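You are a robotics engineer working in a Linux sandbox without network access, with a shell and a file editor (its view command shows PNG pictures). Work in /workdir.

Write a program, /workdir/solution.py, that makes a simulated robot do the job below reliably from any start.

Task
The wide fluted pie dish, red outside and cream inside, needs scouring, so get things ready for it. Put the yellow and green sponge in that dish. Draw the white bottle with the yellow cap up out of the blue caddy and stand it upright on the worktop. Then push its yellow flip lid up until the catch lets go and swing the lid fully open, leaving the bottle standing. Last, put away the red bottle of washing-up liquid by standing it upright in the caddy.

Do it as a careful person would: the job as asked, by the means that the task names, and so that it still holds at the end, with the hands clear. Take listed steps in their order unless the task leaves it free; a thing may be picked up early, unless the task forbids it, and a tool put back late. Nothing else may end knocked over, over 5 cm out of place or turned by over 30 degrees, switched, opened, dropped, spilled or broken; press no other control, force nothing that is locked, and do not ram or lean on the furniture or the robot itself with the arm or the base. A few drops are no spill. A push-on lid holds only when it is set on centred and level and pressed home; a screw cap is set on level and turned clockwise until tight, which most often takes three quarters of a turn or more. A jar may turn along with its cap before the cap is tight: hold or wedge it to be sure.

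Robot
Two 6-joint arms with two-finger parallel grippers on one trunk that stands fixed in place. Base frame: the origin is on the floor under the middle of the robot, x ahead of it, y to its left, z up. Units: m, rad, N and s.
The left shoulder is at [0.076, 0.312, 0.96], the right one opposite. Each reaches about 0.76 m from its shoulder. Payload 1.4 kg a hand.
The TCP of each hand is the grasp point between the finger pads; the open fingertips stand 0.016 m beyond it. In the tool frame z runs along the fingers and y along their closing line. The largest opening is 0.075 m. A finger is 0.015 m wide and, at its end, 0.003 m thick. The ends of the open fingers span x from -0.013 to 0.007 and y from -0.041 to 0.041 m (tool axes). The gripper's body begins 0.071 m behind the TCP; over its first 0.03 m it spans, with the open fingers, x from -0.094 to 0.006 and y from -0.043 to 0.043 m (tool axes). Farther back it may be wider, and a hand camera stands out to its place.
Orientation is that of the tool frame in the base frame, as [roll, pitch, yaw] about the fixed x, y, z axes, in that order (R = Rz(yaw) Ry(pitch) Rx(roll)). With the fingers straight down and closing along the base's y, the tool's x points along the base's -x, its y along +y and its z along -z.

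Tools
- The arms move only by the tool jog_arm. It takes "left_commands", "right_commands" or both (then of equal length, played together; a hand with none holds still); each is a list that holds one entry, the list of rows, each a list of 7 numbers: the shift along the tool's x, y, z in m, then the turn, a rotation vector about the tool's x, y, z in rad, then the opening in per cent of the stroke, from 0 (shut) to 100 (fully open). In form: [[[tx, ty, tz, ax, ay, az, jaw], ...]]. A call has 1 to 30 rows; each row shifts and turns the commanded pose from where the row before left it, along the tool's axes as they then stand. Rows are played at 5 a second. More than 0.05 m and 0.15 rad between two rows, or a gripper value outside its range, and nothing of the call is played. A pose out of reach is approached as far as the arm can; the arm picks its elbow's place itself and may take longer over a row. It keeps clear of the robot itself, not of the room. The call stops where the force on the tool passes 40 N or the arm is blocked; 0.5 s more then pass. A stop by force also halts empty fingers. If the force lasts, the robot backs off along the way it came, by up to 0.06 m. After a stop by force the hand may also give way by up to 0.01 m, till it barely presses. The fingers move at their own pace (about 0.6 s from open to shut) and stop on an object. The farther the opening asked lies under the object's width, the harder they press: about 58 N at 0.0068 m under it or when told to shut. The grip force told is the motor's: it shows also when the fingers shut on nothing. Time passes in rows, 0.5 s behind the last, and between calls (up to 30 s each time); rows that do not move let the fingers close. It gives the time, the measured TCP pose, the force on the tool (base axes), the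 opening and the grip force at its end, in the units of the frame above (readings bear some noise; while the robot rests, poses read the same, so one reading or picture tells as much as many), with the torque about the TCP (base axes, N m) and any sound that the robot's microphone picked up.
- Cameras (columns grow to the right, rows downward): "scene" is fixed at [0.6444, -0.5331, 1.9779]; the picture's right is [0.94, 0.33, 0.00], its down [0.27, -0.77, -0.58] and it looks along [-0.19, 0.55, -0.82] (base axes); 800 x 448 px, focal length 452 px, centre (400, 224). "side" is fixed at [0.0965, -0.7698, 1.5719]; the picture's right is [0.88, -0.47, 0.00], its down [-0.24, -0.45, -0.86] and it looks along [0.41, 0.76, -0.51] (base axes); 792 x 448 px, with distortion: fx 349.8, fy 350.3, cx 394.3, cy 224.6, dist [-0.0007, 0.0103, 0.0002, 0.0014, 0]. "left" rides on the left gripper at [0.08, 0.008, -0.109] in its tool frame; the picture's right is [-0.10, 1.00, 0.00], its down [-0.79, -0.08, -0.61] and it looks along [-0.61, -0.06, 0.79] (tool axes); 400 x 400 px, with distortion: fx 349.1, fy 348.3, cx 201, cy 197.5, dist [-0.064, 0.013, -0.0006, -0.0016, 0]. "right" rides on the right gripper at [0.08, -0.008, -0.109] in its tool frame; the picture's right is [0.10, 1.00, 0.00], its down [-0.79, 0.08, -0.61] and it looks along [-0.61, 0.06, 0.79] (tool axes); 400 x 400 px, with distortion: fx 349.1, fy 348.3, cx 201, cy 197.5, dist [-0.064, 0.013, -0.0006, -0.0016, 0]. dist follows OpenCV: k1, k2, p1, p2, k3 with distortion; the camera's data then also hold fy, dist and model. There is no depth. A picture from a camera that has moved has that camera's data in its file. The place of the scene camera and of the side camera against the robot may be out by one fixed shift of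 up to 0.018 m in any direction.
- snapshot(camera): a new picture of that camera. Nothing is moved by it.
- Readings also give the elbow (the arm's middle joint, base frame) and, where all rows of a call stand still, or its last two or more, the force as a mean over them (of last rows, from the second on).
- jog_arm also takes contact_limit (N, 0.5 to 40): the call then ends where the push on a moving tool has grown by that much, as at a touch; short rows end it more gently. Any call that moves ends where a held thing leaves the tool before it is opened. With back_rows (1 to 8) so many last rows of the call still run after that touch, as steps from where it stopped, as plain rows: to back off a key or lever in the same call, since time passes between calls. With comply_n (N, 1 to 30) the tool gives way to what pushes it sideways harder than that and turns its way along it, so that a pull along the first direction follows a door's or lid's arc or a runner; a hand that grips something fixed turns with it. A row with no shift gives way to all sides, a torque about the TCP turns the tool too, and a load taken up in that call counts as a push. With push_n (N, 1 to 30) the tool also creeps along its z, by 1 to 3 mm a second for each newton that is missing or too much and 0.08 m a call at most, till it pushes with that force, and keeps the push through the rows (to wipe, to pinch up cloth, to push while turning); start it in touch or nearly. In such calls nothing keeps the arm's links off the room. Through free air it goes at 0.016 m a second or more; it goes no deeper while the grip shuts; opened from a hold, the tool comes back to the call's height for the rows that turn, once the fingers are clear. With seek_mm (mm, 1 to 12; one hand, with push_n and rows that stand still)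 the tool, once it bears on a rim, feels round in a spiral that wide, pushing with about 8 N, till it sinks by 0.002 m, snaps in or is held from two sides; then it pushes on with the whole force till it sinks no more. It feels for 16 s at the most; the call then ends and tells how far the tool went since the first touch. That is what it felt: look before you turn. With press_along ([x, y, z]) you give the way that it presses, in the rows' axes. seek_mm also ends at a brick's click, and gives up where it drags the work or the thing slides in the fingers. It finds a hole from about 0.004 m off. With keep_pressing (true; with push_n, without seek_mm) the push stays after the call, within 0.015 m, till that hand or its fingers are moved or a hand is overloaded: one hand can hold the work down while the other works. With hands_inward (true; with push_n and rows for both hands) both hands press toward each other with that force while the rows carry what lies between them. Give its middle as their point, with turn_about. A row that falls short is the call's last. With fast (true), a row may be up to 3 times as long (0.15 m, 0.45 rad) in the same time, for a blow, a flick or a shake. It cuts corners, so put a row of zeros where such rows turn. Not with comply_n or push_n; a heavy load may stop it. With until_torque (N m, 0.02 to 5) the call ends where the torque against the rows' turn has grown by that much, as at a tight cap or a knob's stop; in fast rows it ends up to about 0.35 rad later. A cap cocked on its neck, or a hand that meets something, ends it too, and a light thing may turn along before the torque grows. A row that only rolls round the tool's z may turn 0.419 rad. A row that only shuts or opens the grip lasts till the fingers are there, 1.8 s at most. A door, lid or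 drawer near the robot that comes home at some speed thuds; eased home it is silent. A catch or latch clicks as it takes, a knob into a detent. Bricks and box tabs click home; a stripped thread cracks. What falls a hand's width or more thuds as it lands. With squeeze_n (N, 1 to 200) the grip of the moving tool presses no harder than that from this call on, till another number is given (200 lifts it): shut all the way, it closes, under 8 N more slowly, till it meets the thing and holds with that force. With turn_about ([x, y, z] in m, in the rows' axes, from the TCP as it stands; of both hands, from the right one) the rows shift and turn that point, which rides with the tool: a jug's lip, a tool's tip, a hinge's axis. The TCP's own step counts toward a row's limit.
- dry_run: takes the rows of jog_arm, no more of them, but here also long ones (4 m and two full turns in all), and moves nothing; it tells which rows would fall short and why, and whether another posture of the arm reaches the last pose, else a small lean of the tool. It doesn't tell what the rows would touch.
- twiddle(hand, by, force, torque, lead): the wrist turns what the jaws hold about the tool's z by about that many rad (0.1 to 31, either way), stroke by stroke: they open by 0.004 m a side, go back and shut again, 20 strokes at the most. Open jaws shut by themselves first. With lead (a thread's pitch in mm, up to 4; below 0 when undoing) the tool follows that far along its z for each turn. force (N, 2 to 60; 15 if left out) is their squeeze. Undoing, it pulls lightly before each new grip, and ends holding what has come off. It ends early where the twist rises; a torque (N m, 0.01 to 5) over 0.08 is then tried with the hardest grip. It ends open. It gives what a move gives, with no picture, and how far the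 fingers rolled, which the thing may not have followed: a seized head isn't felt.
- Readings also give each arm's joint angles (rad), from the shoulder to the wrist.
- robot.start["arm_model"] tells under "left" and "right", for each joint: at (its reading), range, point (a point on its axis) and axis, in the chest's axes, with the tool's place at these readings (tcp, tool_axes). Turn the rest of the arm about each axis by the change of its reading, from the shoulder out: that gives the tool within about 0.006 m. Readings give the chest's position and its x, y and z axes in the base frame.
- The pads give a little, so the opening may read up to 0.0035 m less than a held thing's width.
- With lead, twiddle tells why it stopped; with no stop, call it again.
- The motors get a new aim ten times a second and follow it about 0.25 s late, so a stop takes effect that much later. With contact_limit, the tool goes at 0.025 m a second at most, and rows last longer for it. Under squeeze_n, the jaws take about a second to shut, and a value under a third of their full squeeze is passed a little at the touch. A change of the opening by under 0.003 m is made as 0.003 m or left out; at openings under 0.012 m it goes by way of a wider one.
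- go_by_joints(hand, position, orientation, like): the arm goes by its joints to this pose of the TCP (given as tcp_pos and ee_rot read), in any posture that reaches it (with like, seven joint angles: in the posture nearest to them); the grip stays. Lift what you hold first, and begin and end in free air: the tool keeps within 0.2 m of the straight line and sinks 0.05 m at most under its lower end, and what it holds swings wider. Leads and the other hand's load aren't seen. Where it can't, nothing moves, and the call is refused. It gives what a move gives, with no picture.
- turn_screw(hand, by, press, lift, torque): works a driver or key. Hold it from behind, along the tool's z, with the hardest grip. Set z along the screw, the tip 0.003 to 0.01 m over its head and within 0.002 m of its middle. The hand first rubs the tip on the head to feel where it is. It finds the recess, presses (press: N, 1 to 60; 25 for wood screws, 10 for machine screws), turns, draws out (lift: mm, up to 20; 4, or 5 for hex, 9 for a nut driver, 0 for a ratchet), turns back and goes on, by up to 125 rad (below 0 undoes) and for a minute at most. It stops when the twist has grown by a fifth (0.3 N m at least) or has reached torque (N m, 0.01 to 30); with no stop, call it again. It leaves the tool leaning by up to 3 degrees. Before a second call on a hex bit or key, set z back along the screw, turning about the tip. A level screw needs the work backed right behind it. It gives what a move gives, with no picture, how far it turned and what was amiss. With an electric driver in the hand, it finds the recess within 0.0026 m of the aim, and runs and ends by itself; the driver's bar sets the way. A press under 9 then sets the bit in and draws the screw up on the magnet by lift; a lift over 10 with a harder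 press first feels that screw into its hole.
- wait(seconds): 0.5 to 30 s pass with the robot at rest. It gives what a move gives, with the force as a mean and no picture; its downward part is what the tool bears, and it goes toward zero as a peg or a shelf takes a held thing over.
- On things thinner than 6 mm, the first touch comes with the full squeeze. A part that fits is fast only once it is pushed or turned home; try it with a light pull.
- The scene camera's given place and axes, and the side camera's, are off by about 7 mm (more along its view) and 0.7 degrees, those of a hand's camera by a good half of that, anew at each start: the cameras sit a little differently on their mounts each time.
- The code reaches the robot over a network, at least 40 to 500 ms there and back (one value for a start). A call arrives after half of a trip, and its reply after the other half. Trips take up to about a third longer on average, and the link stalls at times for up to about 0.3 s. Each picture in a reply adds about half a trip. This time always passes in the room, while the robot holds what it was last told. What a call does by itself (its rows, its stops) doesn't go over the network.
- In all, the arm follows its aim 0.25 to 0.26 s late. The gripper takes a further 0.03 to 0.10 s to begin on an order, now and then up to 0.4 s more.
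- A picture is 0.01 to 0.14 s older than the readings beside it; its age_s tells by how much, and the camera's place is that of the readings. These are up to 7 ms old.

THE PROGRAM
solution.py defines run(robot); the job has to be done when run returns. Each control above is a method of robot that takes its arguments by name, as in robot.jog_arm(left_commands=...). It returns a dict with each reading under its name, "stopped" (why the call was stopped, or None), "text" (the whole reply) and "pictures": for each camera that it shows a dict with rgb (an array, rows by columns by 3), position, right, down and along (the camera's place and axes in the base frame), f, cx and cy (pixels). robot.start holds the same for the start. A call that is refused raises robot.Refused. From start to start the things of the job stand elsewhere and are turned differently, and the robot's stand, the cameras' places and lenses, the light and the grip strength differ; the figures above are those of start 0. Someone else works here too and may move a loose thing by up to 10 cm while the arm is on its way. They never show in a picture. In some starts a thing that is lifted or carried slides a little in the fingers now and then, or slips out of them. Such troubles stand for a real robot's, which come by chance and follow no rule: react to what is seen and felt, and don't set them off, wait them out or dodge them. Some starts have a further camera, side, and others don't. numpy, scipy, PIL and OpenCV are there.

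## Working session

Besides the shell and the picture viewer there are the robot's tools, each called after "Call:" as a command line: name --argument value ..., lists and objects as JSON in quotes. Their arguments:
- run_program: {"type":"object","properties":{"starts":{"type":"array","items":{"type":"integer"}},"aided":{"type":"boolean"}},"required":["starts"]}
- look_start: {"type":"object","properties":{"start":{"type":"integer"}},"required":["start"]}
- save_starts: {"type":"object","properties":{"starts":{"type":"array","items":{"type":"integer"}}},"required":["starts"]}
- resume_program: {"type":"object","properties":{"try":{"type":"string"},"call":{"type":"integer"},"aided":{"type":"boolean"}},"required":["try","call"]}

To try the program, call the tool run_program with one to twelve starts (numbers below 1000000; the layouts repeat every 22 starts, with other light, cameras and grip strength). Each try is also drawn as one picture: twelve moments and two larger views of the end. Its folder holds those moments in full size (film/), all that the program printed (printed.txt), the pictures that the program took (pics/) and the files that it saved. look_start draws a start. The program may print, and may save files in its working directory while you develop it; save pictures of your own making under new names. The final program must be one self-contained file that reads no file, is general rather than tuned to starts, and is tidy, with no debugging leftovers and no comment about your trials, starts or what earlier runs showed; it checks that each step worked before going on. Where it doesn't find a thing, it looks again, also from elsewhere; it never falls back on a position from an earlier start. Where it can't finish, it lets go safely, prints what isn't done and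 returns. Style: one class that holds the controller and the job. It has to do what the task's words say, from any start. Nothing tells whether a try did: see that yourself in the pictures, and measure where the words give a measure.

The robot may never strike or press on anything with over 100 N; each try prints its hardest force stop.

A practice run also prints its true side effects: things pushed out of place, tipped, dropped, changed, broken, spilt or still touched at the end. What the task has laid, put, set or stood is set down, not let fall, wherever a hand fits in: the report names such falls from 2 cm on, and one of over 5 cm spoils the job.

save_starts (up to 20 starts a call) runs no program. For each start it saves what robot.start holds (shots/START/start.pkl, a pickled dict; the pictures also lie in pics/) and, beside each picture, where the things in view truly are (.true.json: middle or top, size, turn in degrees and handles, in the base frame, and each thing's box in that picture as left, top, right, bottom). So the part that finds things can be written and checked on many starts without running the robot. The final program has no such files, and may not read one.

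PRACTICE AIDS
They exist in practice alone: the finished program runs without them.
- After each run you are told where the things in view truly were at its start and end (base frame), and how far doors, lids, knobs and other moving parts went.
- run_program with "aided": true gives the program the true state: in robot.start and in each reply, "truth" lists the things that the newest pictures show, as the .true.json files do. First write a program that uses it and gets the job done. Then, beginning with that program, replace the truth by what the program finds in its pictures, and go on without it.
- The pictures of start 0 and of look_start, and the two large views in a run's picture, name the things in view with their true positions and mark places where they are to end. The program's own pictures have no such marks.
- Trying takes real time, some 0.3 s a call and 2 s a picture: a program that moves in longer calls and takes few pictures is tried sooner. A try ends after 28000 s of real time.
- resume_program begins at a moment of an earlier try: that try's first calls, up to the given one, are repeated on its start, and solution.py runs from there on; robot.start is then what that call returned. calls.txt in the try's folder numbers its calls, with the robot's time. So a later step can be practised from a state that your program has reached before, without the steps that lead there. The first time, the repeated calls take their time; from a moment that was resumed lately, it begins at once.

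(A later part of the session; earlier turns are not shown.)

```bash
cd /workdir && cat src/z1_motion.py src/z2_look.py
```

```text
# ---------------------------------------------------------------- the controller and the job

class Job:
    """Things are kept where the scene camera sees them; each arm has an offset from there to its own readings."""

    def __init__(self, robot):
        self.robot = robot
        self.reading = dict(robot.start)
        self.random = np.random.default_rng(0)
        self.things = {}
        self.unsure = set(THINGS)       # things that have to be seen again before their place is relied on
        self.lid = 0.0                  # the flip lid's angle when it was last seen
        self.lid_pushes, self.lid_swung = 0, False
        self.border = None              # y beyond which other things may stand on the worktop
        self.usual_offset = None
        self.legs = ()                  # the way that the held thing is to go
        self.arms = {}
        for hand in BASE:
            pose = self.pose(hand)
            self.arms[hand] = SimpleNamespace(
                aim=pose, goal=inverse(hand, pose), sense=np.zeros(6), jaw=100.0, force=np.zeros(3), spot=np.zeros(3),
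                offset=np.zeros(3), lean=np.zeros(3), mount=np.zeros(6), seen=None, holds=None, grip=None)
            self.forget(hand)

    # ---- readings

    def pose(self, hand):
        axes = Rotation.from_euler('xyz', self.reading[hand + '_ee_rot']).as_matrix()
        return frame(self.reading[hand + '_tcp_pos'], axes)

    def joints(self, hand):
        return inverse(hand, self.pose(hand))

    def gap(self, hand):
        return self.reading[hand + '_finger_gap']

    def target(self, hand):
        """The pose that the tool was last sent to."""
        return forward(hand, self.arms[hand].goal)[0]

    def miss(self, hand):
        return (self.pose(hand) - self.target(hand))[:3, 3]

    # ---- moving

    def jog(self, hand, rows, **options):
        arm = self.arms[hand]
        rows = [[*map(float, row), arm.jaw] for row in rows]
        self.reading.update(self.robot.jog_arm(**{hand + '_commands': [rows]}, **options))
        reason = self.reading['stopped']
        if reason:
            self.take_over(hand)
            raise RuntimeError(f'the {hand} arm stopped: {reason}')

    def take_over(self, hand):
        """A stop leaves the commanded pose unknown, so command outright the pose that the tool now has."""
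        arm = self.arms[hand]
        arm.aim, arm.goal, arm.force = self.pose(hand), self.joints(hand), np.zeros(3)
        self.reading.update(self.robot.go_by_joints(hand=hand, position=self.reading[hand + '_tcp_pos'],
                                                    orientation=self.reading[hand + '_ee_rot'],
                                                    like=self.reading[hand + '_joint angles']))

    def play(self, hand, goals, force=None):
        """Lead the joints through the goals, one a row, aiming off for friction and for the force on the tool.

        Without a force the move is through free air, and where it ends teaches the arm's model."""
        arm, free = self.arms[hand], force is None
        force = -arm.model[12] * UP if free else force
        goals = np.atleast_2d(goals)
        if slack(goals).min() < -0.02:
            raise RuntimeError(f'a pose is out of reach of the {hand} arm')
        forces = np.linspace(force if free else arm.force, force, len(goals) + 1)[1:]
        rows, before = [], self.joints(hand)
        for goal, give in zip(goals, yielding(hand, goals, forces, arm.spot)):
            moves = abs(goal - before) > 0.002
            arm.sense, before = np.where(moves, np.sign(goal - before), arm.sense), np.where(moves, goal, before)
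            aim = forward(hand, np.clip(goal - give + arm.sense * arm.model[:6] + arm.model[6:12], LOWEST, HIGHEST))[0]
            way = max(np.linalg.norm((aim - arm.aim)[:3, 3]) / 0.049, np.linalg.norm(turn_between(arm.aim, aim)) / 0.148)
            for pose in straight(arm.aim, aim, int(way) + 1):
                rows.append([*(pose - arm.aim)[:3, 3] @ arm.aim[:3, :3], *turn_between(arm.aim, pose)])
                arm.aim = pose
        arm.goal, arm.force = goals[-1], force
        rows.append(np.zeros(6))
        for first in range(0, len(rows), 30):
            self.jog(hand, rows[first:first + 30])
        if arm.holds and self.gap(hand) < 0.4 * THINGS[arm.holds].width:
            raise RuntimeError(f'the {arm.holds} has left the {hand} hand')
        if free:
            self.learn(hand)

    def forget(self, hand):
        """Start the arm's model afresh: each joint's friction, each joint's steady offset, and the weight in the hand."""
        arm = self.arms[hand]
        arm.model, arm.doubt = np.r_[FRICTION, np.zeros(7)], np.diag(np.r_[0.6 * FRICTION, 0.3 * FRICTION, 0] ** 2)

    def learn(self, hand):
        """Kalman step on the arm's model, from how far the resting joints stand off their aims."""
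        arm, joints = self.arms[hand], self.joints(hand)
        rows = np.c_[np.diag(arm.sense), np.eye(6), -yielding(hand, joints, -UP, arm.spot)]
        arm.doubt += np.diag(np.r_[0.08 * FRICTION, 0.15 * FRICTION, 0] ** 2)
        gain = arm.doubt @ rows.T @ np.linalg.inv(rows @ arm.doubt @ rows.T + np.diag((0.3 * FRICTION) ** 2))
        arm.model += gain @ np.clip(inverse(hand, arm.aim) - joints - rows @ arm.model, -0.05, 0.05)
        arm.doubt -= gain @ rows @ arm.doubt

    def bear(self, hand, weight):
        """Tell the arm's model what the hand is expected to bear from now on."""
        arm = self.arms[hand]
        arm.doubt[12, :] = arm.doubt[:, 12] = 0
        arm.model[12], arm.doubt[12, 12] = weight, (0.15 * weight) ** 2

    def line(self, hand, pose, step=0.025, force=None):
        """Move the tool straight to a pose, slowing down at the end."""
        start = self.target(hand)
        way = np.linalg.norm((pose - start)[:3, 3]) + 0.2 * np.linalg.norm(turn_between(start, pose))
        poses = straight(start, pose, 4 * (int(way / step) + 1))
        self.play(hand, inverse(hand, poses[[*range(2, len(poses), 4), -1]]), force)

    def swing(self, hand, *postures, step=0.11):
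        """Move the joints evenly through these postures."""
        corners = np.array([self.arms[hand].goal, *postures])
        ways = np.r_[0, np.cumsum(abs(np.diff(corners, axis=0)).max(1) + 1e-6)]
        stops = np.linspace(0, ways[-1], int(ways[-1] / step) + 2)[1:]
        self.play(hand, np.transpose([np.interp(stops, ways, angles) for angles in corners.T]))

    def settle(self, hand, within):
        """In free air, aim again until the tool reads where it should be."""
        for _ in range(2):
            if np.linalg.norm(self.miss(hand)) > within:
                self.play(hand, self.arms[hand].goal)
        if np.linalg.norm(self.miss(hand)) > 4 * within:
            raise RuntimeError(f'something is in the way of the {hand} arm')

    def jaws(self, hand, opening, squeeze=200):
        self.arms[hand].jaw = 100 * opening / STROKE
        self.jog(hand, np.zeros((3, 6)), squeeze_n=squeeze)

    def travel(self, hand, pose):
        """Move to a pose by a way that keeps clear of the things and of the other arm, and keeps a bottle upright."""
        arm, other = self.arms[hand], OTHER[hand]
        start, end = arm.goal, inverse(hand, pose)
        blocks, opening = self.blocks(hand, self.things, arm.holds), self.gap(hand)
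        centres, radii = arm_balls(other, self.joints(other), self.gap(other))
        other_arm = centres + arm.offset - self.arms[other].offset, radii

        def corners(detours):
            return np.linspace(start, end, 4) + np.pad(detours.reshape(-1, 2, 6), ((0, 0), (1, 1), (0, 0)))

        def margins(detours, count):
            joints = np.linspace(corners(detours)[:, :-1], corners(detours)[:, 1:], count + 1)[1:]
            found = [self.margin(hand, joints, opening, blocks, arm.model[12]),
                     apart(arm_balls(hand, joints, opening), other_arm)]
            if arm.holds:
                load = forward(hand, joints)[0] @ np.linalg.inv(arm.grip)
                found.append(self.load_margin(hand, arm.holds, load, blocks + FURNITURE))
                if arm.holds != 'sponge':
                    found.append(0.2 * (25 * DEG - np.arccos(np.clip(load[..., 2, 2], -1, 1))))
            return np.min(found, 0)

        def cost(detours):
            length = np.linalg.norm(np.diff(corners(detours), axis=1), axis=2).sum(1)
            return crowding(margins(detours, 8) - 0.02).mean((0, 2)) + 0.1 * length

        detours = np.zeros((1, 12))
        for enough, spread in ((0.04, 0.3), (0.01, 0.6), (0.003, 1.0)):
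            if margins(detours, 20).min() < enough:
                found, least = minimise(cost, [(-spread, spread)] * 12, self.random, rounds=16, size=50)
                detours = found[None] if least < cost(detours)[0] else detours
        margin = margins(detours, 20)
        if margin.min() < min(0, margin[0, 0, 0] - 0.003, margin[-1, 0, -1] - 0.003):
            raise RuntimeError(f'there is no clear way for the {hand} arm')
        self.swing(hand, *corners(detours)[0, 1:], step=0.07 if arm.holds else 0.11)

    def park(self, hand):
        if abs(self.arms[hand].goal - inverse(hand, resting(hand))).max() > 0.01:
            self.travel(hand, resting(hand))

    # ---- looking

    def picture(self, camera):
        return self.robot.snapshot(camera=camera)['pictures'][camera]

    def calibrate(self, hand, picture):
        """Find how the hand's camera sits on its mount from where it shows the open fingertips. Tells if that worked."""
        pose, view = self.pose(hand), make_view(picture)
        view.position, view.axes = (view.position - pose[:3, 3]) @ pose[:3, :3], view.axes @ pose[:3, :3]
        tips, steps = [piece('dark', FINGERTIP), piece('dark', FINGERTIP * MIRROR)], np.arange(-0.009, 0.0091, 0.0015)
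        _, state = search(view, tips, np.zeros((1, 6)), mesh(steps, steps, steps) @ view.axes, 0.0015)
        state, support = fit(view, tips, state, np.zeros(6), [0.006] * 3 + [0.008] * 3)
        if support > 0.5:
            self.arms[hand].mount = state
        return support > 0.5

    def hand_view(self, hand):
        view, pose = make_view(self.picture(hand)), self.pose(hand)
        mend = pose @ np.linalg.inv(pose @ frame_of(self.arms[hand].mount))
        view.position, view.axes = carried(mend, view.position[None])[0], view.axes @ mend[:3, :3].T
        for other in BASE:
            finger, shift = FINGER + [0, (self.gap(other) - STROKE) / 2, 0], self.shift(hand) - self.shift(other)
            for part in (finger, finger * MIRROR, PALM):
                points = carried(self.pose(other), part) + shift[:3]
                if other == hand or ((points - view.position) @ view.axes[2]).min() > 0.01:
                    hide(view, points)
        view.clear = cv2.erode(view.clear, np.ones((5, 5), np.uint8))
        return view

    def shift(self, hand):
        """What to add to a state to have it in terms of one arm's readings."""
        return np.r_[self.arms[hand].offset, 0, 0, 0]

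    def known(self, hand, name):
        return self.things[name] + self.shift(hand)

    def site_of(self, name):
        """What a thing stands on."""
        x, y, _ = abs(carried(np.linalg.inv(frame_of(self.things['caddy'])), self.things[name][None, :3])[0])
        if x < 0.18 and y < 0.13:
            return 'caddy'
        return 'dish' if distance(self.things[name], self.things['dish']) < 0.12 else 'worktop'

    def shape(self, name):
        return white_bottle(self.lid) if name == 'white bottle' else THINGS[name].shape

    def survey(self, least=0.0):
        """Find the things with the scene camera. Gives the names of those that have moved by more than least."""
        view, moved = make_view(self.picture('scene')), set()
        disc = ring(1, 1, 0, count=12) @ view.axes
        for hand, arm in self.arms.items():
            for centre, radius in zip(*arm_balls(hand, self.joints(hand), self.gap(hand))):
                hide(view, centre - arm.offset + (radius + 0.008) * disc)
        held = {arm.holds: hand for hand, arm in self.arms.items()}
        for name, thing in THINGS.items():
            shape = self.shape(name)
            if name in held:
                state, off = self.follow(held[name], view)
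                if off > 0.4 * least:
                    moved.add(name)
            else:
                state = find(view, thing, shape, self.things[name]) if name in self.things else None
                if state is None and name in self.unsure:
                    state = find(view, thing, shape)
                if state is not None:
                    self.unsure.discard(name)
                    if name not in self.things or distance(state, self.things[name]) >= least:
                        self.things[name] = state
                        moved.add(name)
            if state is not None and name.endswith('bottle'):
                for _, points in shape:
                    hide(view, placed(state, points * [1.15, 1.15, 1.01]))
        return moved

    def follow(self, hand, view):
        """Keep track of the held thing. Gives its state, and how far off that the scene camera showed it.

        Only the red bottle shows well enough in the hand to correct the arm's offset by it."""
        arm, name = self.arms[hand], self.arms[hand].holds
        pose = self.pose(hand) @ np.linalg.inv(arm.grip)
        state = np.r_[state_of(pose)[:4], np.cross(UP, pose[:3, 2])[:2]] - self.shift(hand)
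        seen = find(view, THINGS[name], self.shape(name), state) if name == 'red bottle' else None
        off = 0.0 if seen is None or distance(seen, state) > 0.05 else distance(seen, state)
        if off:
            arm.offset, state = arm.offset + (state - seen)[:3], np.r_[seen[:3], state[3:]]
        self.things[name] = np.r_[state[:2], TOP, state[3], 0, 0]
        return state, off

    def look_for(self, name):
        """Search the worktop for a thing with the hands' cameras."""
        for hand, inward in (('right', 1), ('left', -1)):
            for heading, pitch in mesh(inward * np.array([25, 50, 0]), [55, 35]) * DEG:
                self.travel(hand, resting(hand, heading, pitch))
                state = find(self.hand_view(hand), THINGS[name], self.shape(name), heights=np.linspace(-0.04, 0.04, 5))
                if state is not None:
                    self.things[name] = np.r_[(state[:3] - self.arms[hand].offset)[:2], TOP, state[3:]]
                    self.unsure.discard(name)
                    self.park(hand)
                    return
            self.park(hand)
        raise RuntimeError(f'the {name} is nowhere to be seen')

    def take_stock(self):
        """With the hands out of the way, find where everything is."""
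        self.survey()
        for name in sorted(self.unsure):
            self.look_for(name)
        for name in ('sponge', 'white bottle', 'red bottle'):
            self.things[name][2] = TOP + SITES[self.site_of(name)].floor
        if self.border is None:
            self.border = min(state[1] for state in self.things.values()) - 0.14
        for arm in self.arms.values():
            if arm.seen:
                name, state = arm.seen
                arm.offset, arm.seen = (state - self.things[name])[:3], None
            if self.usual_offset is not None:
                arm.offset = np.clip(arm.offset, self.usual_offset - 0.035, self.usual_offset + 0.035)

    def register(self):
        """Tie the scene camera to the arms by a look at the red bottle from above, where nothing is in the way."""
        cap = self.things['red bottle'][:3] + THINGS['red bottle'].height * UP
        heading = np.arctan2(*(cap - BASE['right'])[[1, 0]])
        self.travel('right', reaching(cap, pointing(heading, 45 * DEG), (-0.02, 0, 0.12)))
        self.sight('right', 'red bottle', 0.08)
        self.park('right')
        self.take_stock()
        self.arms['left'].offset = self.usual_offset = self.arms['right'].offset * [1, 1, 0]

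    def sight(self, hand, name, reach, height=None):
        """Look at a thing with a hand's camera and set that arm's offset by it. Gives by how much that changed."""
        arm, thing, guess, view = self.arms[hand], THINGS[name], self.known(hand, name), self.hand_view(hand)
        any_lid = name == 'white bottle' and self.lid_pushes > 0
        shapes = [white_bottle(angle) for angle in LID_ANGLES] if any_lid else [thing.shape]
        yaws = thing.yaws if name == 'sponge' and reach > 0.03 else np.array([0])
        state, support = locate(view, shapes, thing.height, guess, yaws, reach)
        if support < 0.3 or np.linalg.norm((state - guess)[:3]) > 1.5 * reach + 0.01:
            self.unsure.add(name)
            arm.seen = None
            raise RuntimeError(f'the {hand} camera does not show the {name} where it should be')
        if any_lid:
            self.lid = lid_angle(view, state)
        lean = np.r_[state[4:], 0]
        state[:3] += np.cross(lean, UP) * ((height or thing.height) - thing.height)
        arm.offset, arm.lean, arm.seen = arm.offset + (state - guess)[:3], lean, (name, state)
        self.things[name][3] = state[3]
        return np.linalg.norm((state - guess)[:3])
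```

```bash
cd /workdir && cat src/z3_plan.py src/z4_steps.py
```

```text
    # ---- planning; a world maps the things' names to their states, or to stacks of states that they may come to have

    def blocks(self, hand, world, without=None):
        """What an arm has to keep clear of on the worktop."""
        found = [(state, block) for name, state in world.items() if name != without for block in THINGS[name].blocks]
        if self.border is not None:
            found.append((np.array([EDGE + 1, self.border - 1, 0, 0, 0, 0]), [0.97, 1, 0.001, 0.09, 0]))
        if self.lid and without != 'white bottle':
            lid = frame_of(world['white bottle']) @ frame(1.7 * HINGE, np.eye(3))
            found.append((state_of(lid), [0.02, 0.02, 0.02, 0.24, 0]))
        return [(state + self.shift(hand), block) for state, block in found]

    def margin(self, hand, joints, opening, blocks, weight=0.0, first=0):
        """How clear the arm is of the blocks, of its joints' ends and, from its first ball on, of the furniture."""
        centres, radii = arm_balls(hand, joints, opening)
        centres = centres - self.arms[hand].offset * UP
        aims = joints - yielding(hand, joints, -weight * UP) if weight else joints
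        return np.min([room(centres, radii, blocks), 0.15 * slack(aims),
                       room(centres[..., first:, :], radii[first:], FURNITURE)], 0)

    def load_margin(self, hand, name, poses, blocks):
        return room(carried(poses, THINGS[name].hull) - self.arms[hand].offset * UP, 0.0, blocks)

    def handling_margins(self, hand, name, blocks, pose, laden):
        """Margins of the open hand on its way to or from a pose on a thing, and of poses in which it carries that."""
        thing, empty = THINGS[name], np.stack([backed(pose, way) for way in (0, 0.045, 0.1)])
        return [*self.margin(hand, inverse(hand, empty), STROKE, blocks, 0, 2 * len(FINGER_BALLS)),
                *self.margin(hand, inverse(hand, laden), thing.width, blocks, thing.weight, 2 * len(FINGER_BALLS))]

    def lid_margins(self, world, choice):
        left, right = (world['white bottle'] + self.shift(hand) for hand in ('left', 'right'))
        holds = inverse('left', np.stack([backed(holding(left, choice), way) for way in (0, 0.06, 0.125)]))
        touches = [([0, -0.085, 0.21], 0.0), ([0, -0.02, 0.26], 0.0), lid_arc(0.0), lid_arc(165 * DEG)]
        flips = inverse('right', np.stack([touching(right, choice, *touch) for touch in touches]))
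        centres, radii = arm_balls('left', holds[0], STROKE)
        return [*self.margin('left', holds, STROKE, self.blocks('left', world, 'white bottle')),
                *self.margin('right', flips, 0.0, self.blocks('right', world, 'white bottle')),
                *apart(arm_balls('right', flips, 0.0), (centres + (right - left)[..., None, :3], radii))]

    def origin(self, hand, world, site):
        return world.get(site, np.array([0, 0, TOP, 0, 0, 0])) + self.shift(hand)

    def rate_legs(self, legs, choices):
        """Margins and dislike of choices for carrying things leg by leg; a leg is (thing, hand, site)."""
        world, sites, margins, dislike = dict(self.things), {}, [], 0
        for (name, hand, site), choice in zip(legs, np.split(choices, len(legs), 1)):
            state, blocks, grip = world[name] + self.shift(hand), self.blocks(hand, world, name), self.arms[hand].grip
            if sites or self.arms[hand].holds != name:
                pose, lift = grip_on(name, state, choice[:, :4]), SITES[sites.get(name, self.site_of(name))].lift
                laden = np.stack([shifted(pose, part * lift * UP) for part in (0.5, 1)])
                margins += self.handling_margins(hand, name, blocks, pose, laden)
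                grip = held_as(name, state, choice[:, :4])
            hover, end = landing(name, site, self.origin(hand, world, site), grip, choice[:, 4:])
            descent = np.linspace(hover, end, 4)
            margins += self.handling_margins(hand, name, blocks, end @ grip, descent @ grip)
            margins += [*self.load_margin(hand, name, descent, blocks)]
            world[name], sites[name] = state_of(end) - self.shift(hand), site
            if site == 'worktop':
                margins.append(self.load_margin(hand, name, end, [(at, [*block[:4], 0]) for at, block in blocks]) - 0.02)
                if name == 'white bottle':
                    margins += self.lid_margins(world, np.tile(np.mean(LID_CHOICES, 1), (len(choice), 1)))
            _, _, tilt, off, x, y, lean, short, _ = choice.T
            dislike = dislike + (tilt / 0.35) ** 2 + (off / 0.05) ** 2 + (lean / 0.7) ** 2 + short
            if site == 'dish':
                dislike = dislike + (x * x + y * y) / 0.06 ** 2
        return margins, dislike

    def choose(self, rate, bounds):
        """The choice with the most room and the least dislike, with its cost and its least margin."""
        def cost(choices):
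            margins, dislike = rate(choices)
            return crowding(np.array(margins)).sum(0) + dislike

        choice, least = minimise(cost, bounds, self.random, rounds=2 * len(bounds) + 4)
        return SimpleNamespace(choice=choice, cost=least, margin=np.min(rate(choice[None])[0]))

    def plan(self, *legs):
        bounds = [bound for name, _, site in legs for bound in [HEADINGS, *THINGS[name].grips, *SITES[site].bounds, HEADINGS]]
        plan = self.choose(lambda choices: self.rate_legs(legs, choices), bounds)
        plan.legs = legs
        return plan

    def best_plan(self, name, site, aside=()):
        """Plan to bring a thing to a site: straight, or else after setting it or another thing down elsewhere."""
        plans = [self.plan((name, hand, site)) for hand in BASE]
        if max(plan.margin for plan in plans) < 0.012:
            plans += [self.plan((first, hand, 'worktop'), (name, then, site))
                      for first in (name, *aside) for hand in BASE for then in BASE]
        plan = min(plans, key=lambda plan: plan.cost + 0.7 * len(plan.legs))
        if plan.margin < 0:
            raise RuntimeError(f'there is no room to move the {name}')
        return plan

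    # ---- handling

    def close_in(self, hand, name, pose_on, near=0.045, height=None):
        """Bring the open hand to a pose on a thing, which pose_on gives from its state, looking again on the way."""
        arm = self.arms[hand]

        def wanted():
            pose = pose_on(self.known(hand, name))
            ahead = unit(np.cross(pose[:3, 1], UP))
            return frame(pose[:3, 3], turn(ahead * (arm.lean @ ahead)) @ pose[:3, :3])

        arm.lean = np.zeros(3)
        self.travel(hand, backed(wanted(), near + 0.05))
        if self.sight(hand, name, 0.06, height) > 0.03:
            raise RuntimeError(f'the {name} is not where it was expected')
        for _ in range(3):
            self.line(hand, backed(wanted(), near))
            if self.sight(hand, name, 0.025, height) < 0.008:
                break
        self.line(hand, wanted(), 0.012, np.zeros(3))
        if np.linalg.norm(self.miss(hand)[:2]) > 0.012:
            raise RuntimeError(f'the {hand} hand does not get to the {name}')
        arm.seen = None

    def shut_on(self, hand, name, width):
        self.unsure.add(name)
        self.jaws(hand, 0, THINGS[name].squeeze)
        if abs(self.gap(hand) - width) > 0.3 * width:
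            raise RuntimeError(f'the {hand} hand has missed the {name}')

    def pick_up(self, plan):
        name, hand, _ = plan.legs[0]
        arm, thing, choice = self.arms[hand], THINGS[name], plan.choice[:4]
        if name == 'sponge':
            choice[0] -= wrap(choice[0] - self.things[name][3], np.pi)
        self.close_in(hand, name, lambda state: grip_on(name, state, choice))
        self.shut_on(hand, name, thing.width)
        start, state = self.target(hand), self.known(hand, name)
        arm.holds, arm.grip = name, held_as(name, state, choice) @ np.linalg.inv(grip_on(name, state, choice)) @ start
        arm.spot = carried(np.linalg.inv(arm.grip), thing.middle * UP[None])[0]
        self.line(hand, shifted(start, 0.025 * UP), 0.005, -thing.weight * UP)
        self.bear(hand, thing.weight)
        self.learn(hand)
        self.line(hand, shifted(start, SITES[self.site_of(name)].lift * UP), 0.015)

    def set_down(self, legs):
        """Carry what is held to the first leg's site and stand it there."""
        name, hand, site = legs[0]
        arm = self.arms[hand]
        self.survey(0.02)
        for _ in range(3):
            plan = self.plan(*legs)
            if plan.margin < -0.003:
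                raise RuntimeError(f'there is no room to set the {name} down')
            hover, end = landing(name, site, self.origin(hand, self.things, site), arm.grip, plan.choice[4:9])
            self.travel(hand, hover @ arm.grip)
            if not self.survey(0.02):
                break
        self.settle(hand, 0.004)
        for pose in straight(hover, end, 6)[[1, 4]]:
            self.line(hand, pose @ arm.grip, 0.012, arm.force)
            if self.miss(hand)[2] > 0.025:
                self.line(hand, hover @ arm.grip, 0.015, arm.force)
                raise RuntimeError(f'the {name} has met something on its way down')
        self.line(hand, shifted(end @ arm.grip, -0.015 * UP), 0.006, 0.6 * arm.force)
        self.line(hand, shifted(self.target(hand), self.miss(hand) * UP), 0.006, np.zeros(3))
        self.things[name] = state_of(end) - self.shift(hand)
        self.let_go(hand)

    def let_go(self, hand):
        """Open the hand, draw it back and park it."""
        arm = self.arms[hand]
        arm.holds = arm.grip = None
        self.bear(hand, 0.0)
        self.jaws(hand, STROKE)
        if slack(inverse(hand, backed(self.target(hand), 0.09))) > 0 and self.target(hand)[0, 3] > EDGE - 0.04:
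            self.line(hand, backed(self.target(hand), 0.09), 0.015)
        self.park(hand)

    def bring(self, name, site, aside=()):
        """Take a thing one leg further on its way to a site."""
        plan = self.best_plan(name, site, aside)
        self.legs = plan.legs
        self.pick_up(plan)
        self.set_down(plan.legs)

    # ---- the flip lid

    def lid_is_open(self):
        return self.lid_swung and self.lid > 135 * DEG

    def open_lid(self):
        """Hold the white bottle with the left hand, and pop its lid and swing it open with the right fingertips."""
        name = 'white bottle'
        plan = self.choose(lambda choices: (self.lid_margins(self.things, choices), lid_dislike(choices)), LID_CHOICES)
        if plan.margin < 0.003:
            return self.bring(name, 'worktop', ['red bottle'])

        def touch(*point_and_pitch):
            self.things[name][3] = np.arctan2(-self.pose('left')[0, 1], self.pose('left')[1, 1])
            return touching(self.known('right', name), plan.choice, *point_and_pitch)

        self.close_in('left', name, lambda state: holding(state, plan.choice), 0.075, plan.choice[0])
        self.shut_on('left', name, 0.046)
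        self.jaws('right', 0)
        self.arms['right'].spot = np.array(NAIL)
        self.travel('right', touch([0, -0.085, 0.21]))
        self.sight('right', name, 0.05)
        for _ in range(5):
            if self.lid_is_open():
                break
            if self.lid < 15 * DEG:
                self.pop_lid(touch)
            else:
                self.swing_lid(touch)
            self.line('right', touch([0, -0.055, 0.21]))
            self.sight('right', name, 0.012)
        self.line('right', touch([0, -0.085, 0.22]))
        self.arms['right'].seen = None
        self.park('right')
        self.jaws('right', STROKE)
        self.let_go('left')

    def pop_lid(self, touch):
        """Set the fingertips against the collar under the tab and push up, harder and harder, until they come free."""
        for _ in range(3):
            self.line('right', touch([0, -0.033, 0.199]), 0.012)
            self.settle('right', 0.002)
            if self.sight('right', 'white bottle', 0.012) < 0.004:
                break
        arm, ahead, push = self.arms['right'], self.target('right')[:3, 2], 12 if self.lid_pushes else 9.5
        self.line('right', touch([0, -0.019, 0.199]), 0.005, -1.5 * ahead)
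        self.lid_pushes += 1
        goals = [inverse('right', touch([0, -0.018, 0.204]))] * 20
        self.attempt(lambda: self.play('right', goals, -push * UP - (1.5 + 0.2 * push) * ahead))
        arm.goal, arm.force = self.joints('right'), np.zeros(3)
        self.line('right', shifted(self.pose('right'), -0.035 * ahead), force=np.zeros(3))

    def swing_lid(self, touch):
        """Reach under the raised lid and follow its arc to a little past its stop."""
        angles = np.linspace(np.clip(self.lid - 25 * DEG, 8 * DEG, 25 * DEG), 165 * DEG, 18)
        point, pitch = lid_arc(angles[0])
        self.line('right', touch(point - [0, 0.012, 0], pitch), 0.01)
        self.play('right', [inverse('right', touch(*lid_arc(angle))) for angle in angles], np.zeros(3))
        self.lid_swung = True
        self.line('right', touch([0, 0.01, 0.255], 25 * DEG), 0.012)
        self.line('right', touch([0, -0.04, 0.24]))

    # ---- the job

    def get_ready(self):
        calibrated = {hand: self.calibrate(hand, self.robot.start['pictures'][hand]) for hand in BASE}
        for hand in BASE:
            self.line(hand, frame([EDGE - 0.09, self.pose(hand)[1, 3], 1.0], pointing(0.0, 80 * DEG)))
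            if not calibrated[hand]:
                self.swing(hand, inverse(hand, resting(hand)), inverse(hand, shifted(resting(hand, pitch=-10 * DEG), [0.04, 0, 0.12])))
                self.calibrate(hand, self.picture(hand))
            self.swing(hand, inverse(hand, resting(hand)))

    def steps_left(self):
        """The steps that are not known to be done, each with its action."""
        sure = set(THINGS) - self.unsure if len(self.things) == len(THINGS) else ()
        sites = {name: self.site_of(name) for name in sure}
        steps = [('put the sponge in the dish', lambda: self.bring('sponge', 'dish', ['red bottle']),
                  sites.get('sponge') == 'dish' and distance(self.things['sponge'], self.things['dish']) < 0.065),
                 ('stand the white bottle on the worktop', lambda: self.bring('white bottle', 'worktop', ['red bottle']),
                  sites.get('white bottle') == 'worktop'),
                 ('open the flip lid', self.open_lid, self.lid_is_open()),
                 ('stand the red bottle in the caddy', lambda: self.bring('red bottle', 'caddy'),
                  sites.get('red bottle') == 'caddy')]
        return [(text, action) for text, action, done in steps if not done]

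    def work(self):
        """See how things stand and do the first step that is left, until none is."""
        self.take_stock()
        if self.usual_offset is None:
            self.register()
        for _ in range(10):
            steps = self.steps_left()
            if not steps:
                return
            text, action = steps[0]
            print('Next:', text)
            action()
            self.take_stock()

    def recover(self):
        """After a mishap, draw back the empty hands and set down what is still held: where it was to go, or, if that
        fails too, anywhere on the worktop."""
        for hand in ('right', 'left'):
            arm = self.arms[hand]
            if not arm.holds or self.gap(hand) < 0.4 * THINGS[arm.holds].width:
                self.forget(hand)
                self.let_go(hand)
        for hand, arm in self.arms.items():
            if arm.holds:
                legs, self.legs = self.legs, [(arm.holds, hand, 'worktop')]
                self.line(hand, shifted(self.target(hand), 0.02 * UP))
                self.set_down(legs)

    def attempt(self, action):
        """Run an action; tells if it went through."""
        try:
            action()
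        except (RuntimeError, self.robot.Refused) as trouble:
            print('Trouble:', trouble)
            return False
        return True

    def run(self):
        self.attempt(self.get_ready)
        for _ in range(10):
            if self.attempt(self.work) or not any(self.attempt(self.recover) for _ in range(4)):
                break
        steps = [text for text, _ in self.steps_left()]
        print('Not done: ' + '; '.join(steps) if steps else 'The job is done.')


def run(robot):
    Job(robot).run()
```

```bash
cd /workdir && cat dev.py tools/devsol.sh tools/show.sh tools/build.py tools/replay.py; ls runs; ls tools
```

```text
import sys,os,pickle,time,copy,glob,traceback
sys.path[:0]=['/workdir','/workdir/tools']
import job
from job import *
from dims import states
np.set_printoptions(precision=4,suppress=True,linewidth=220)
KEY=dict(white='white bottle',red='red bottle')
LIMIT=5
def mm(v): return '('+','.join(f'{x*1e3:.0f}' for x in v)+')'
def st(s): return f'({s[0]:.3f},{s[1]:.3f},{s[2]:.3f},{np.degrees(s[3]):.0f})'
class Spy:
    def __init__(s,r): s.r=r; s.start=r.start; s.Refused=r.Refused; s.n=0; s.truth={}; s.T={}; s.log=[]; s.note(r.start)
    def note(s,rep):
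        t=rep.get('truth')
        if t:
            for x in (t['things'] if isinstance(t,dict) else t): s.truth[x['name']]=x
            s.T={KEY.get(k,k):v for k,v in states(list(s.truth.values())).items()}
        if rep.get('stopped'): print('  !!stopped',s.n,rep['stopped'])
        for k in rep:
            if any(w in k for w in('reach','sound','hear','short','clear')): print('  !!',s.n,k,rep[k])
        s.log.append((s.n,{k:v for k,v in rep.items() if k!='pictures'}))
        return rep
    def __getattr__(s,n):
        def f(**k):
            rep=getattr(s.r,n)(**k); s.n+=1; return s.note(rep)
        return f
class Dev(Job):
    def __init__(s,robot,resume=None):
        super().__init__(Spy(robot)); s.saved={}; s.resumed=bool(resume)
        if resume:
            run,k=resume; old=pickle.load(open(glob.glob(f'/workdir/runs/{run}*')[0]+'/states.pkl','rb'))[k]
            rd=old.pop('reading')|s.reading; arms=old.pop('arms')
            for h in arms: s.arms[h].__dict__.update(arms[h].__dict__)
            s.__dict__.update(old); s.reading=rd; s.robot.n=k; s.resumed=True
            if s.usual_offset is None and old.get('registered'): s.usual_offset=s.arms['right'].offset*[1,1,0]
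    def keep(s):
        d={k:v for k,v in s.__dict__.items() if k not in('robot','saved')}; d['reading']=d['reading']|{'pictures':{}}
        s.saved[s.robot.n]=copy.deepcopy(d)
    def where(s):
        return '>'.join(f.name for f in traceback.extract_stack() if f.filename.endswith('job.py') and f.name not in('run','<lambda>','play','bring','attempt','work','<genexpr>'))
    def recover(s):
        s.troubles=getattr(s,'troubles',0)+1
        if s.troubles>LIMIT: raise SystemExit('too many troubles')
        super().recover()
    def get_ready(s):
        if not s.resumed: super().get_ready()
    def calibrate(s,h,p):
        r=super().calibrate(h,p); print('  calib',h,r,mm(s.arms[h].mount)); return r
    def play(s,h,*a,**k):
        try: super().play(h,*a,**k)
        finally:
            A=s.arms[h]; P=s.pose(h); G=s.target(h); z=P[:3,2]
            print(f"[{s.robot.n}] {s.reading['time']:.1f} {h[0].upper()} {s.where()} p={mm(P[:3,3])} hp={np.degrees(np.arctan2(z[1],z[0])):.0f},{np.degrees(np.arcsin(-z[2])):.0f} e={mm((P-G)[:3,3])} {np.degrees(np.linalg.norm(turn_between(P,G))):.1f}d aim={mm((A.aim-P)[:3,3])} w={A.model[12]:.1f} gap={s.gap(h)*1e3:.1f}")
            s.keep()
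    def jaws(s,h,*a):
        super().jaws(h,*a); print(f"[{s.robot.n}] {s.reading['time']:.1f} {h[0].upper()} jaws {a} gap={s.gap(h)*1e3:.1f} force={s.reading[h+'_grasp_force']} e={mm(s.miss(h))}"); s.keep()
    def survey(s,*a):
        r=super().survey(*a); T=s.robot.T
        print(f'[{s.robot.n}] survey',sorted(r) if a else '','unsure',sorted(s.unsure),*[f"{n[0]}{st(v)}"+(mm((v-T[n])[:2]) if n in T else '') for n,v in s.things.items()])
        if T: print('      TRUE',*[f"{n[0]}{st(v)}" for n,v in T.items()],'tilts',[(n[:5],x.get('tilt')) for n,x in s.robot.truth.items() if x.get('tilt')],'lid',s.robot.truth.get('cream cleaner flip lid',{}).get('now'))
        s.keep(); return r
    def sight(s,h,n,*reach):
        old=job.locate; got=[]
        def loc(*a): r=old(*a); got.append(r); return r
        job.locate=loc
        try: return super().sight(h,n,*reach)
        finally:
            job.locate=old; T=s.robot.T; s.keep()
            if got: print(f'[{s.robot.n}] sight',h[0].upper(),n,st(got[0][0]),f'reach {reach[0]} lean {np.degrees(got[0][0][4:]).round(1)} sup {got[0][1]:.2f}',(f"lid {np.degrees(s.lid):.0f}/{s.robot.truth.get('cream cleaner flip lid',{}).get('now')}" if n[0]=='w' and s.lid_pushes else ''),'offset',mm(s.arms[h].offset),('vs true '+mm((got[0][0]-T[n])[:3])+f' {np.degrees(wrap(got[0][0][3]-T[n][3],np.pi)):.0f}') if n in T else '')
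    def follow(s,h,v):
        r=super().follow(h,v)
        if s.arms[h].holds=='red bottle': print(f'  follow off {r[1]*1e3:.0f} offset',mm(s.arms[h].offset))
        return r
    def plan(s,*legs):
        p=super().plan(*legs)
        if any(a.holds for a in s.arms.values()): print('  replan',legs,p.choice.round(3),f'margin {p.margin*1e3:.0f} cost {p.cost:.2f}')
        return p
    def choose(s,rate,b):
        p=super().choose(rate,b)
        if len(b)==3: print('  lid choice',p.choice.round(3),f'margin {p.margin*1e3:.0f}')
        return p
    def best_plan(s,*a):
        p=super().best_plan(*a); print('  plan',p.legs,p.choice.round(3),f'margin {p.margin*1e3:.0f} cost {p.cost:.2f}'); return p
def go(robot,resume=None,cls=Dev):
    j=cls(robot,resume)
    try: j.run()
    except SystemExit as e: print(e)
    finally: pickle.dump(j.saved,open('states.pkl','wb')); pickle.dump(j.robot.log,open('log.pkl','wb'))
#!/bin/bash
# usage: devsol.sh [RUN CALL]
cd /workdir; python3 tools/build.py
R=None; [ -n "$1" ] && R="('$1',$2)"
printf "import sys\nsys.path.insert(0,'/workdir')\nimport dev\ndef run(robot): dev.go(robot,$R)\n" > solution.py
#!/bin/bash
# show.sh RUN LO HI : printed lines between two call numbers
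awk -v lo=$2 -v hi=$3 'match($0,/^\[[0-9]+\]/){n=substr($0,2,RLENGTH-2)+0} n>=lo&&n<=hi' /workdir/runs/$1*/printed.txt | cut -c1-${4:-200}
import glob,sys
src=''.join(open(f).read() for f in sorted(glob.glob('/workdir/src/*.py')))
open('/workdir/job.py','w').write(src)
if len(sys.argv)>1: open('/workdir/solution.py','w').write(src)
"""iterate over the snapshots of a dev run: yields (call, camera, Job with the state just before, truth states, lid)"""
from dims import *
import copy,job,re,os
KEY=dict(white='white bottle',red='red bottle')
def mm(v): return '('+','.join(f'{x*1e3:.0f}' for x in v)+')'
class R:
    class Refused(Exception): pass
def shots(run):
    d=glob.glob(f'/workdir/runs/{run}*')[0]; S=pickle.load(open(d+'/states.pkl','rb')); L=pickle.load(open(d+'/log.pkl','rb'))
    files=sorted(f for f in glob.glob(d+'/pics/*.png') if not os.path.basename(f).startswith('000'))
    calls=[int(l.split()[0]) for l in open(d+'/calls.txt') if 'snapshot' in l]
    first=min(S); calls=[c for c in calls if c>first]; files=files[-len(calls):]
    truth={}; reps=dict(L); done=-1
    for c,f in zip(calls,files):
        for n,rep in L:
            if n<=c and rep.get('truth'):
                t=rep['truth']
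                for x in (t['things'] if isinstance(t,dict) else t): truth[x['name']]=x
        T={KEY.get(k,k):v for k,v in states(list(truth.values())).items()}
        k=max(n for n in S if n<c); old=copy.deepcopy(S[k]); r=R(); r.start=old['reading']; j=Job(r)
        arms=old.pop('arms')
        for h in arms: j.arms[h].__dict__.update(arms[h].__dict__)
        j.__dict__.update(old)
        p=json.load(open(f[:-4]+'.json')); p['rgb']=cv2.imread(f)[:,:,::-1].copy(); j.picture=lambda c,p=p:p
        yield c,f[:-4].split('_')[-1],j,T,truth.get('cream cleaner flip lid',{}).get('now')
003_start0
004_start0
005_start0
006_start5
007_start5
008_start5
009_start5
010_start7
011_start7
012_start7
013_start7
014_start7
015_start0
016_start0
017_start0
018_start1
018_start2
019_start1
020_start1
021_start14
021_start3
021_start34
021_start4
__pycache__
build.py
cam.py
devsol.sh
dims.py
ed.py
feas.py
he.py
held.py
kin.py
lay.py
lid2.py
lids.py
m2.py
mock.py
mock2.py
mock3.py
mont.py
p1.py
p2.py
pics.py
reach.py
replay.py
s1.py
s2.py
sag.py
show.sh
sights.py
summ.py
t1.py
t2.py
t3.py
t4.py
t5.py
t6.py
t7.py
t8.py
top.py
```

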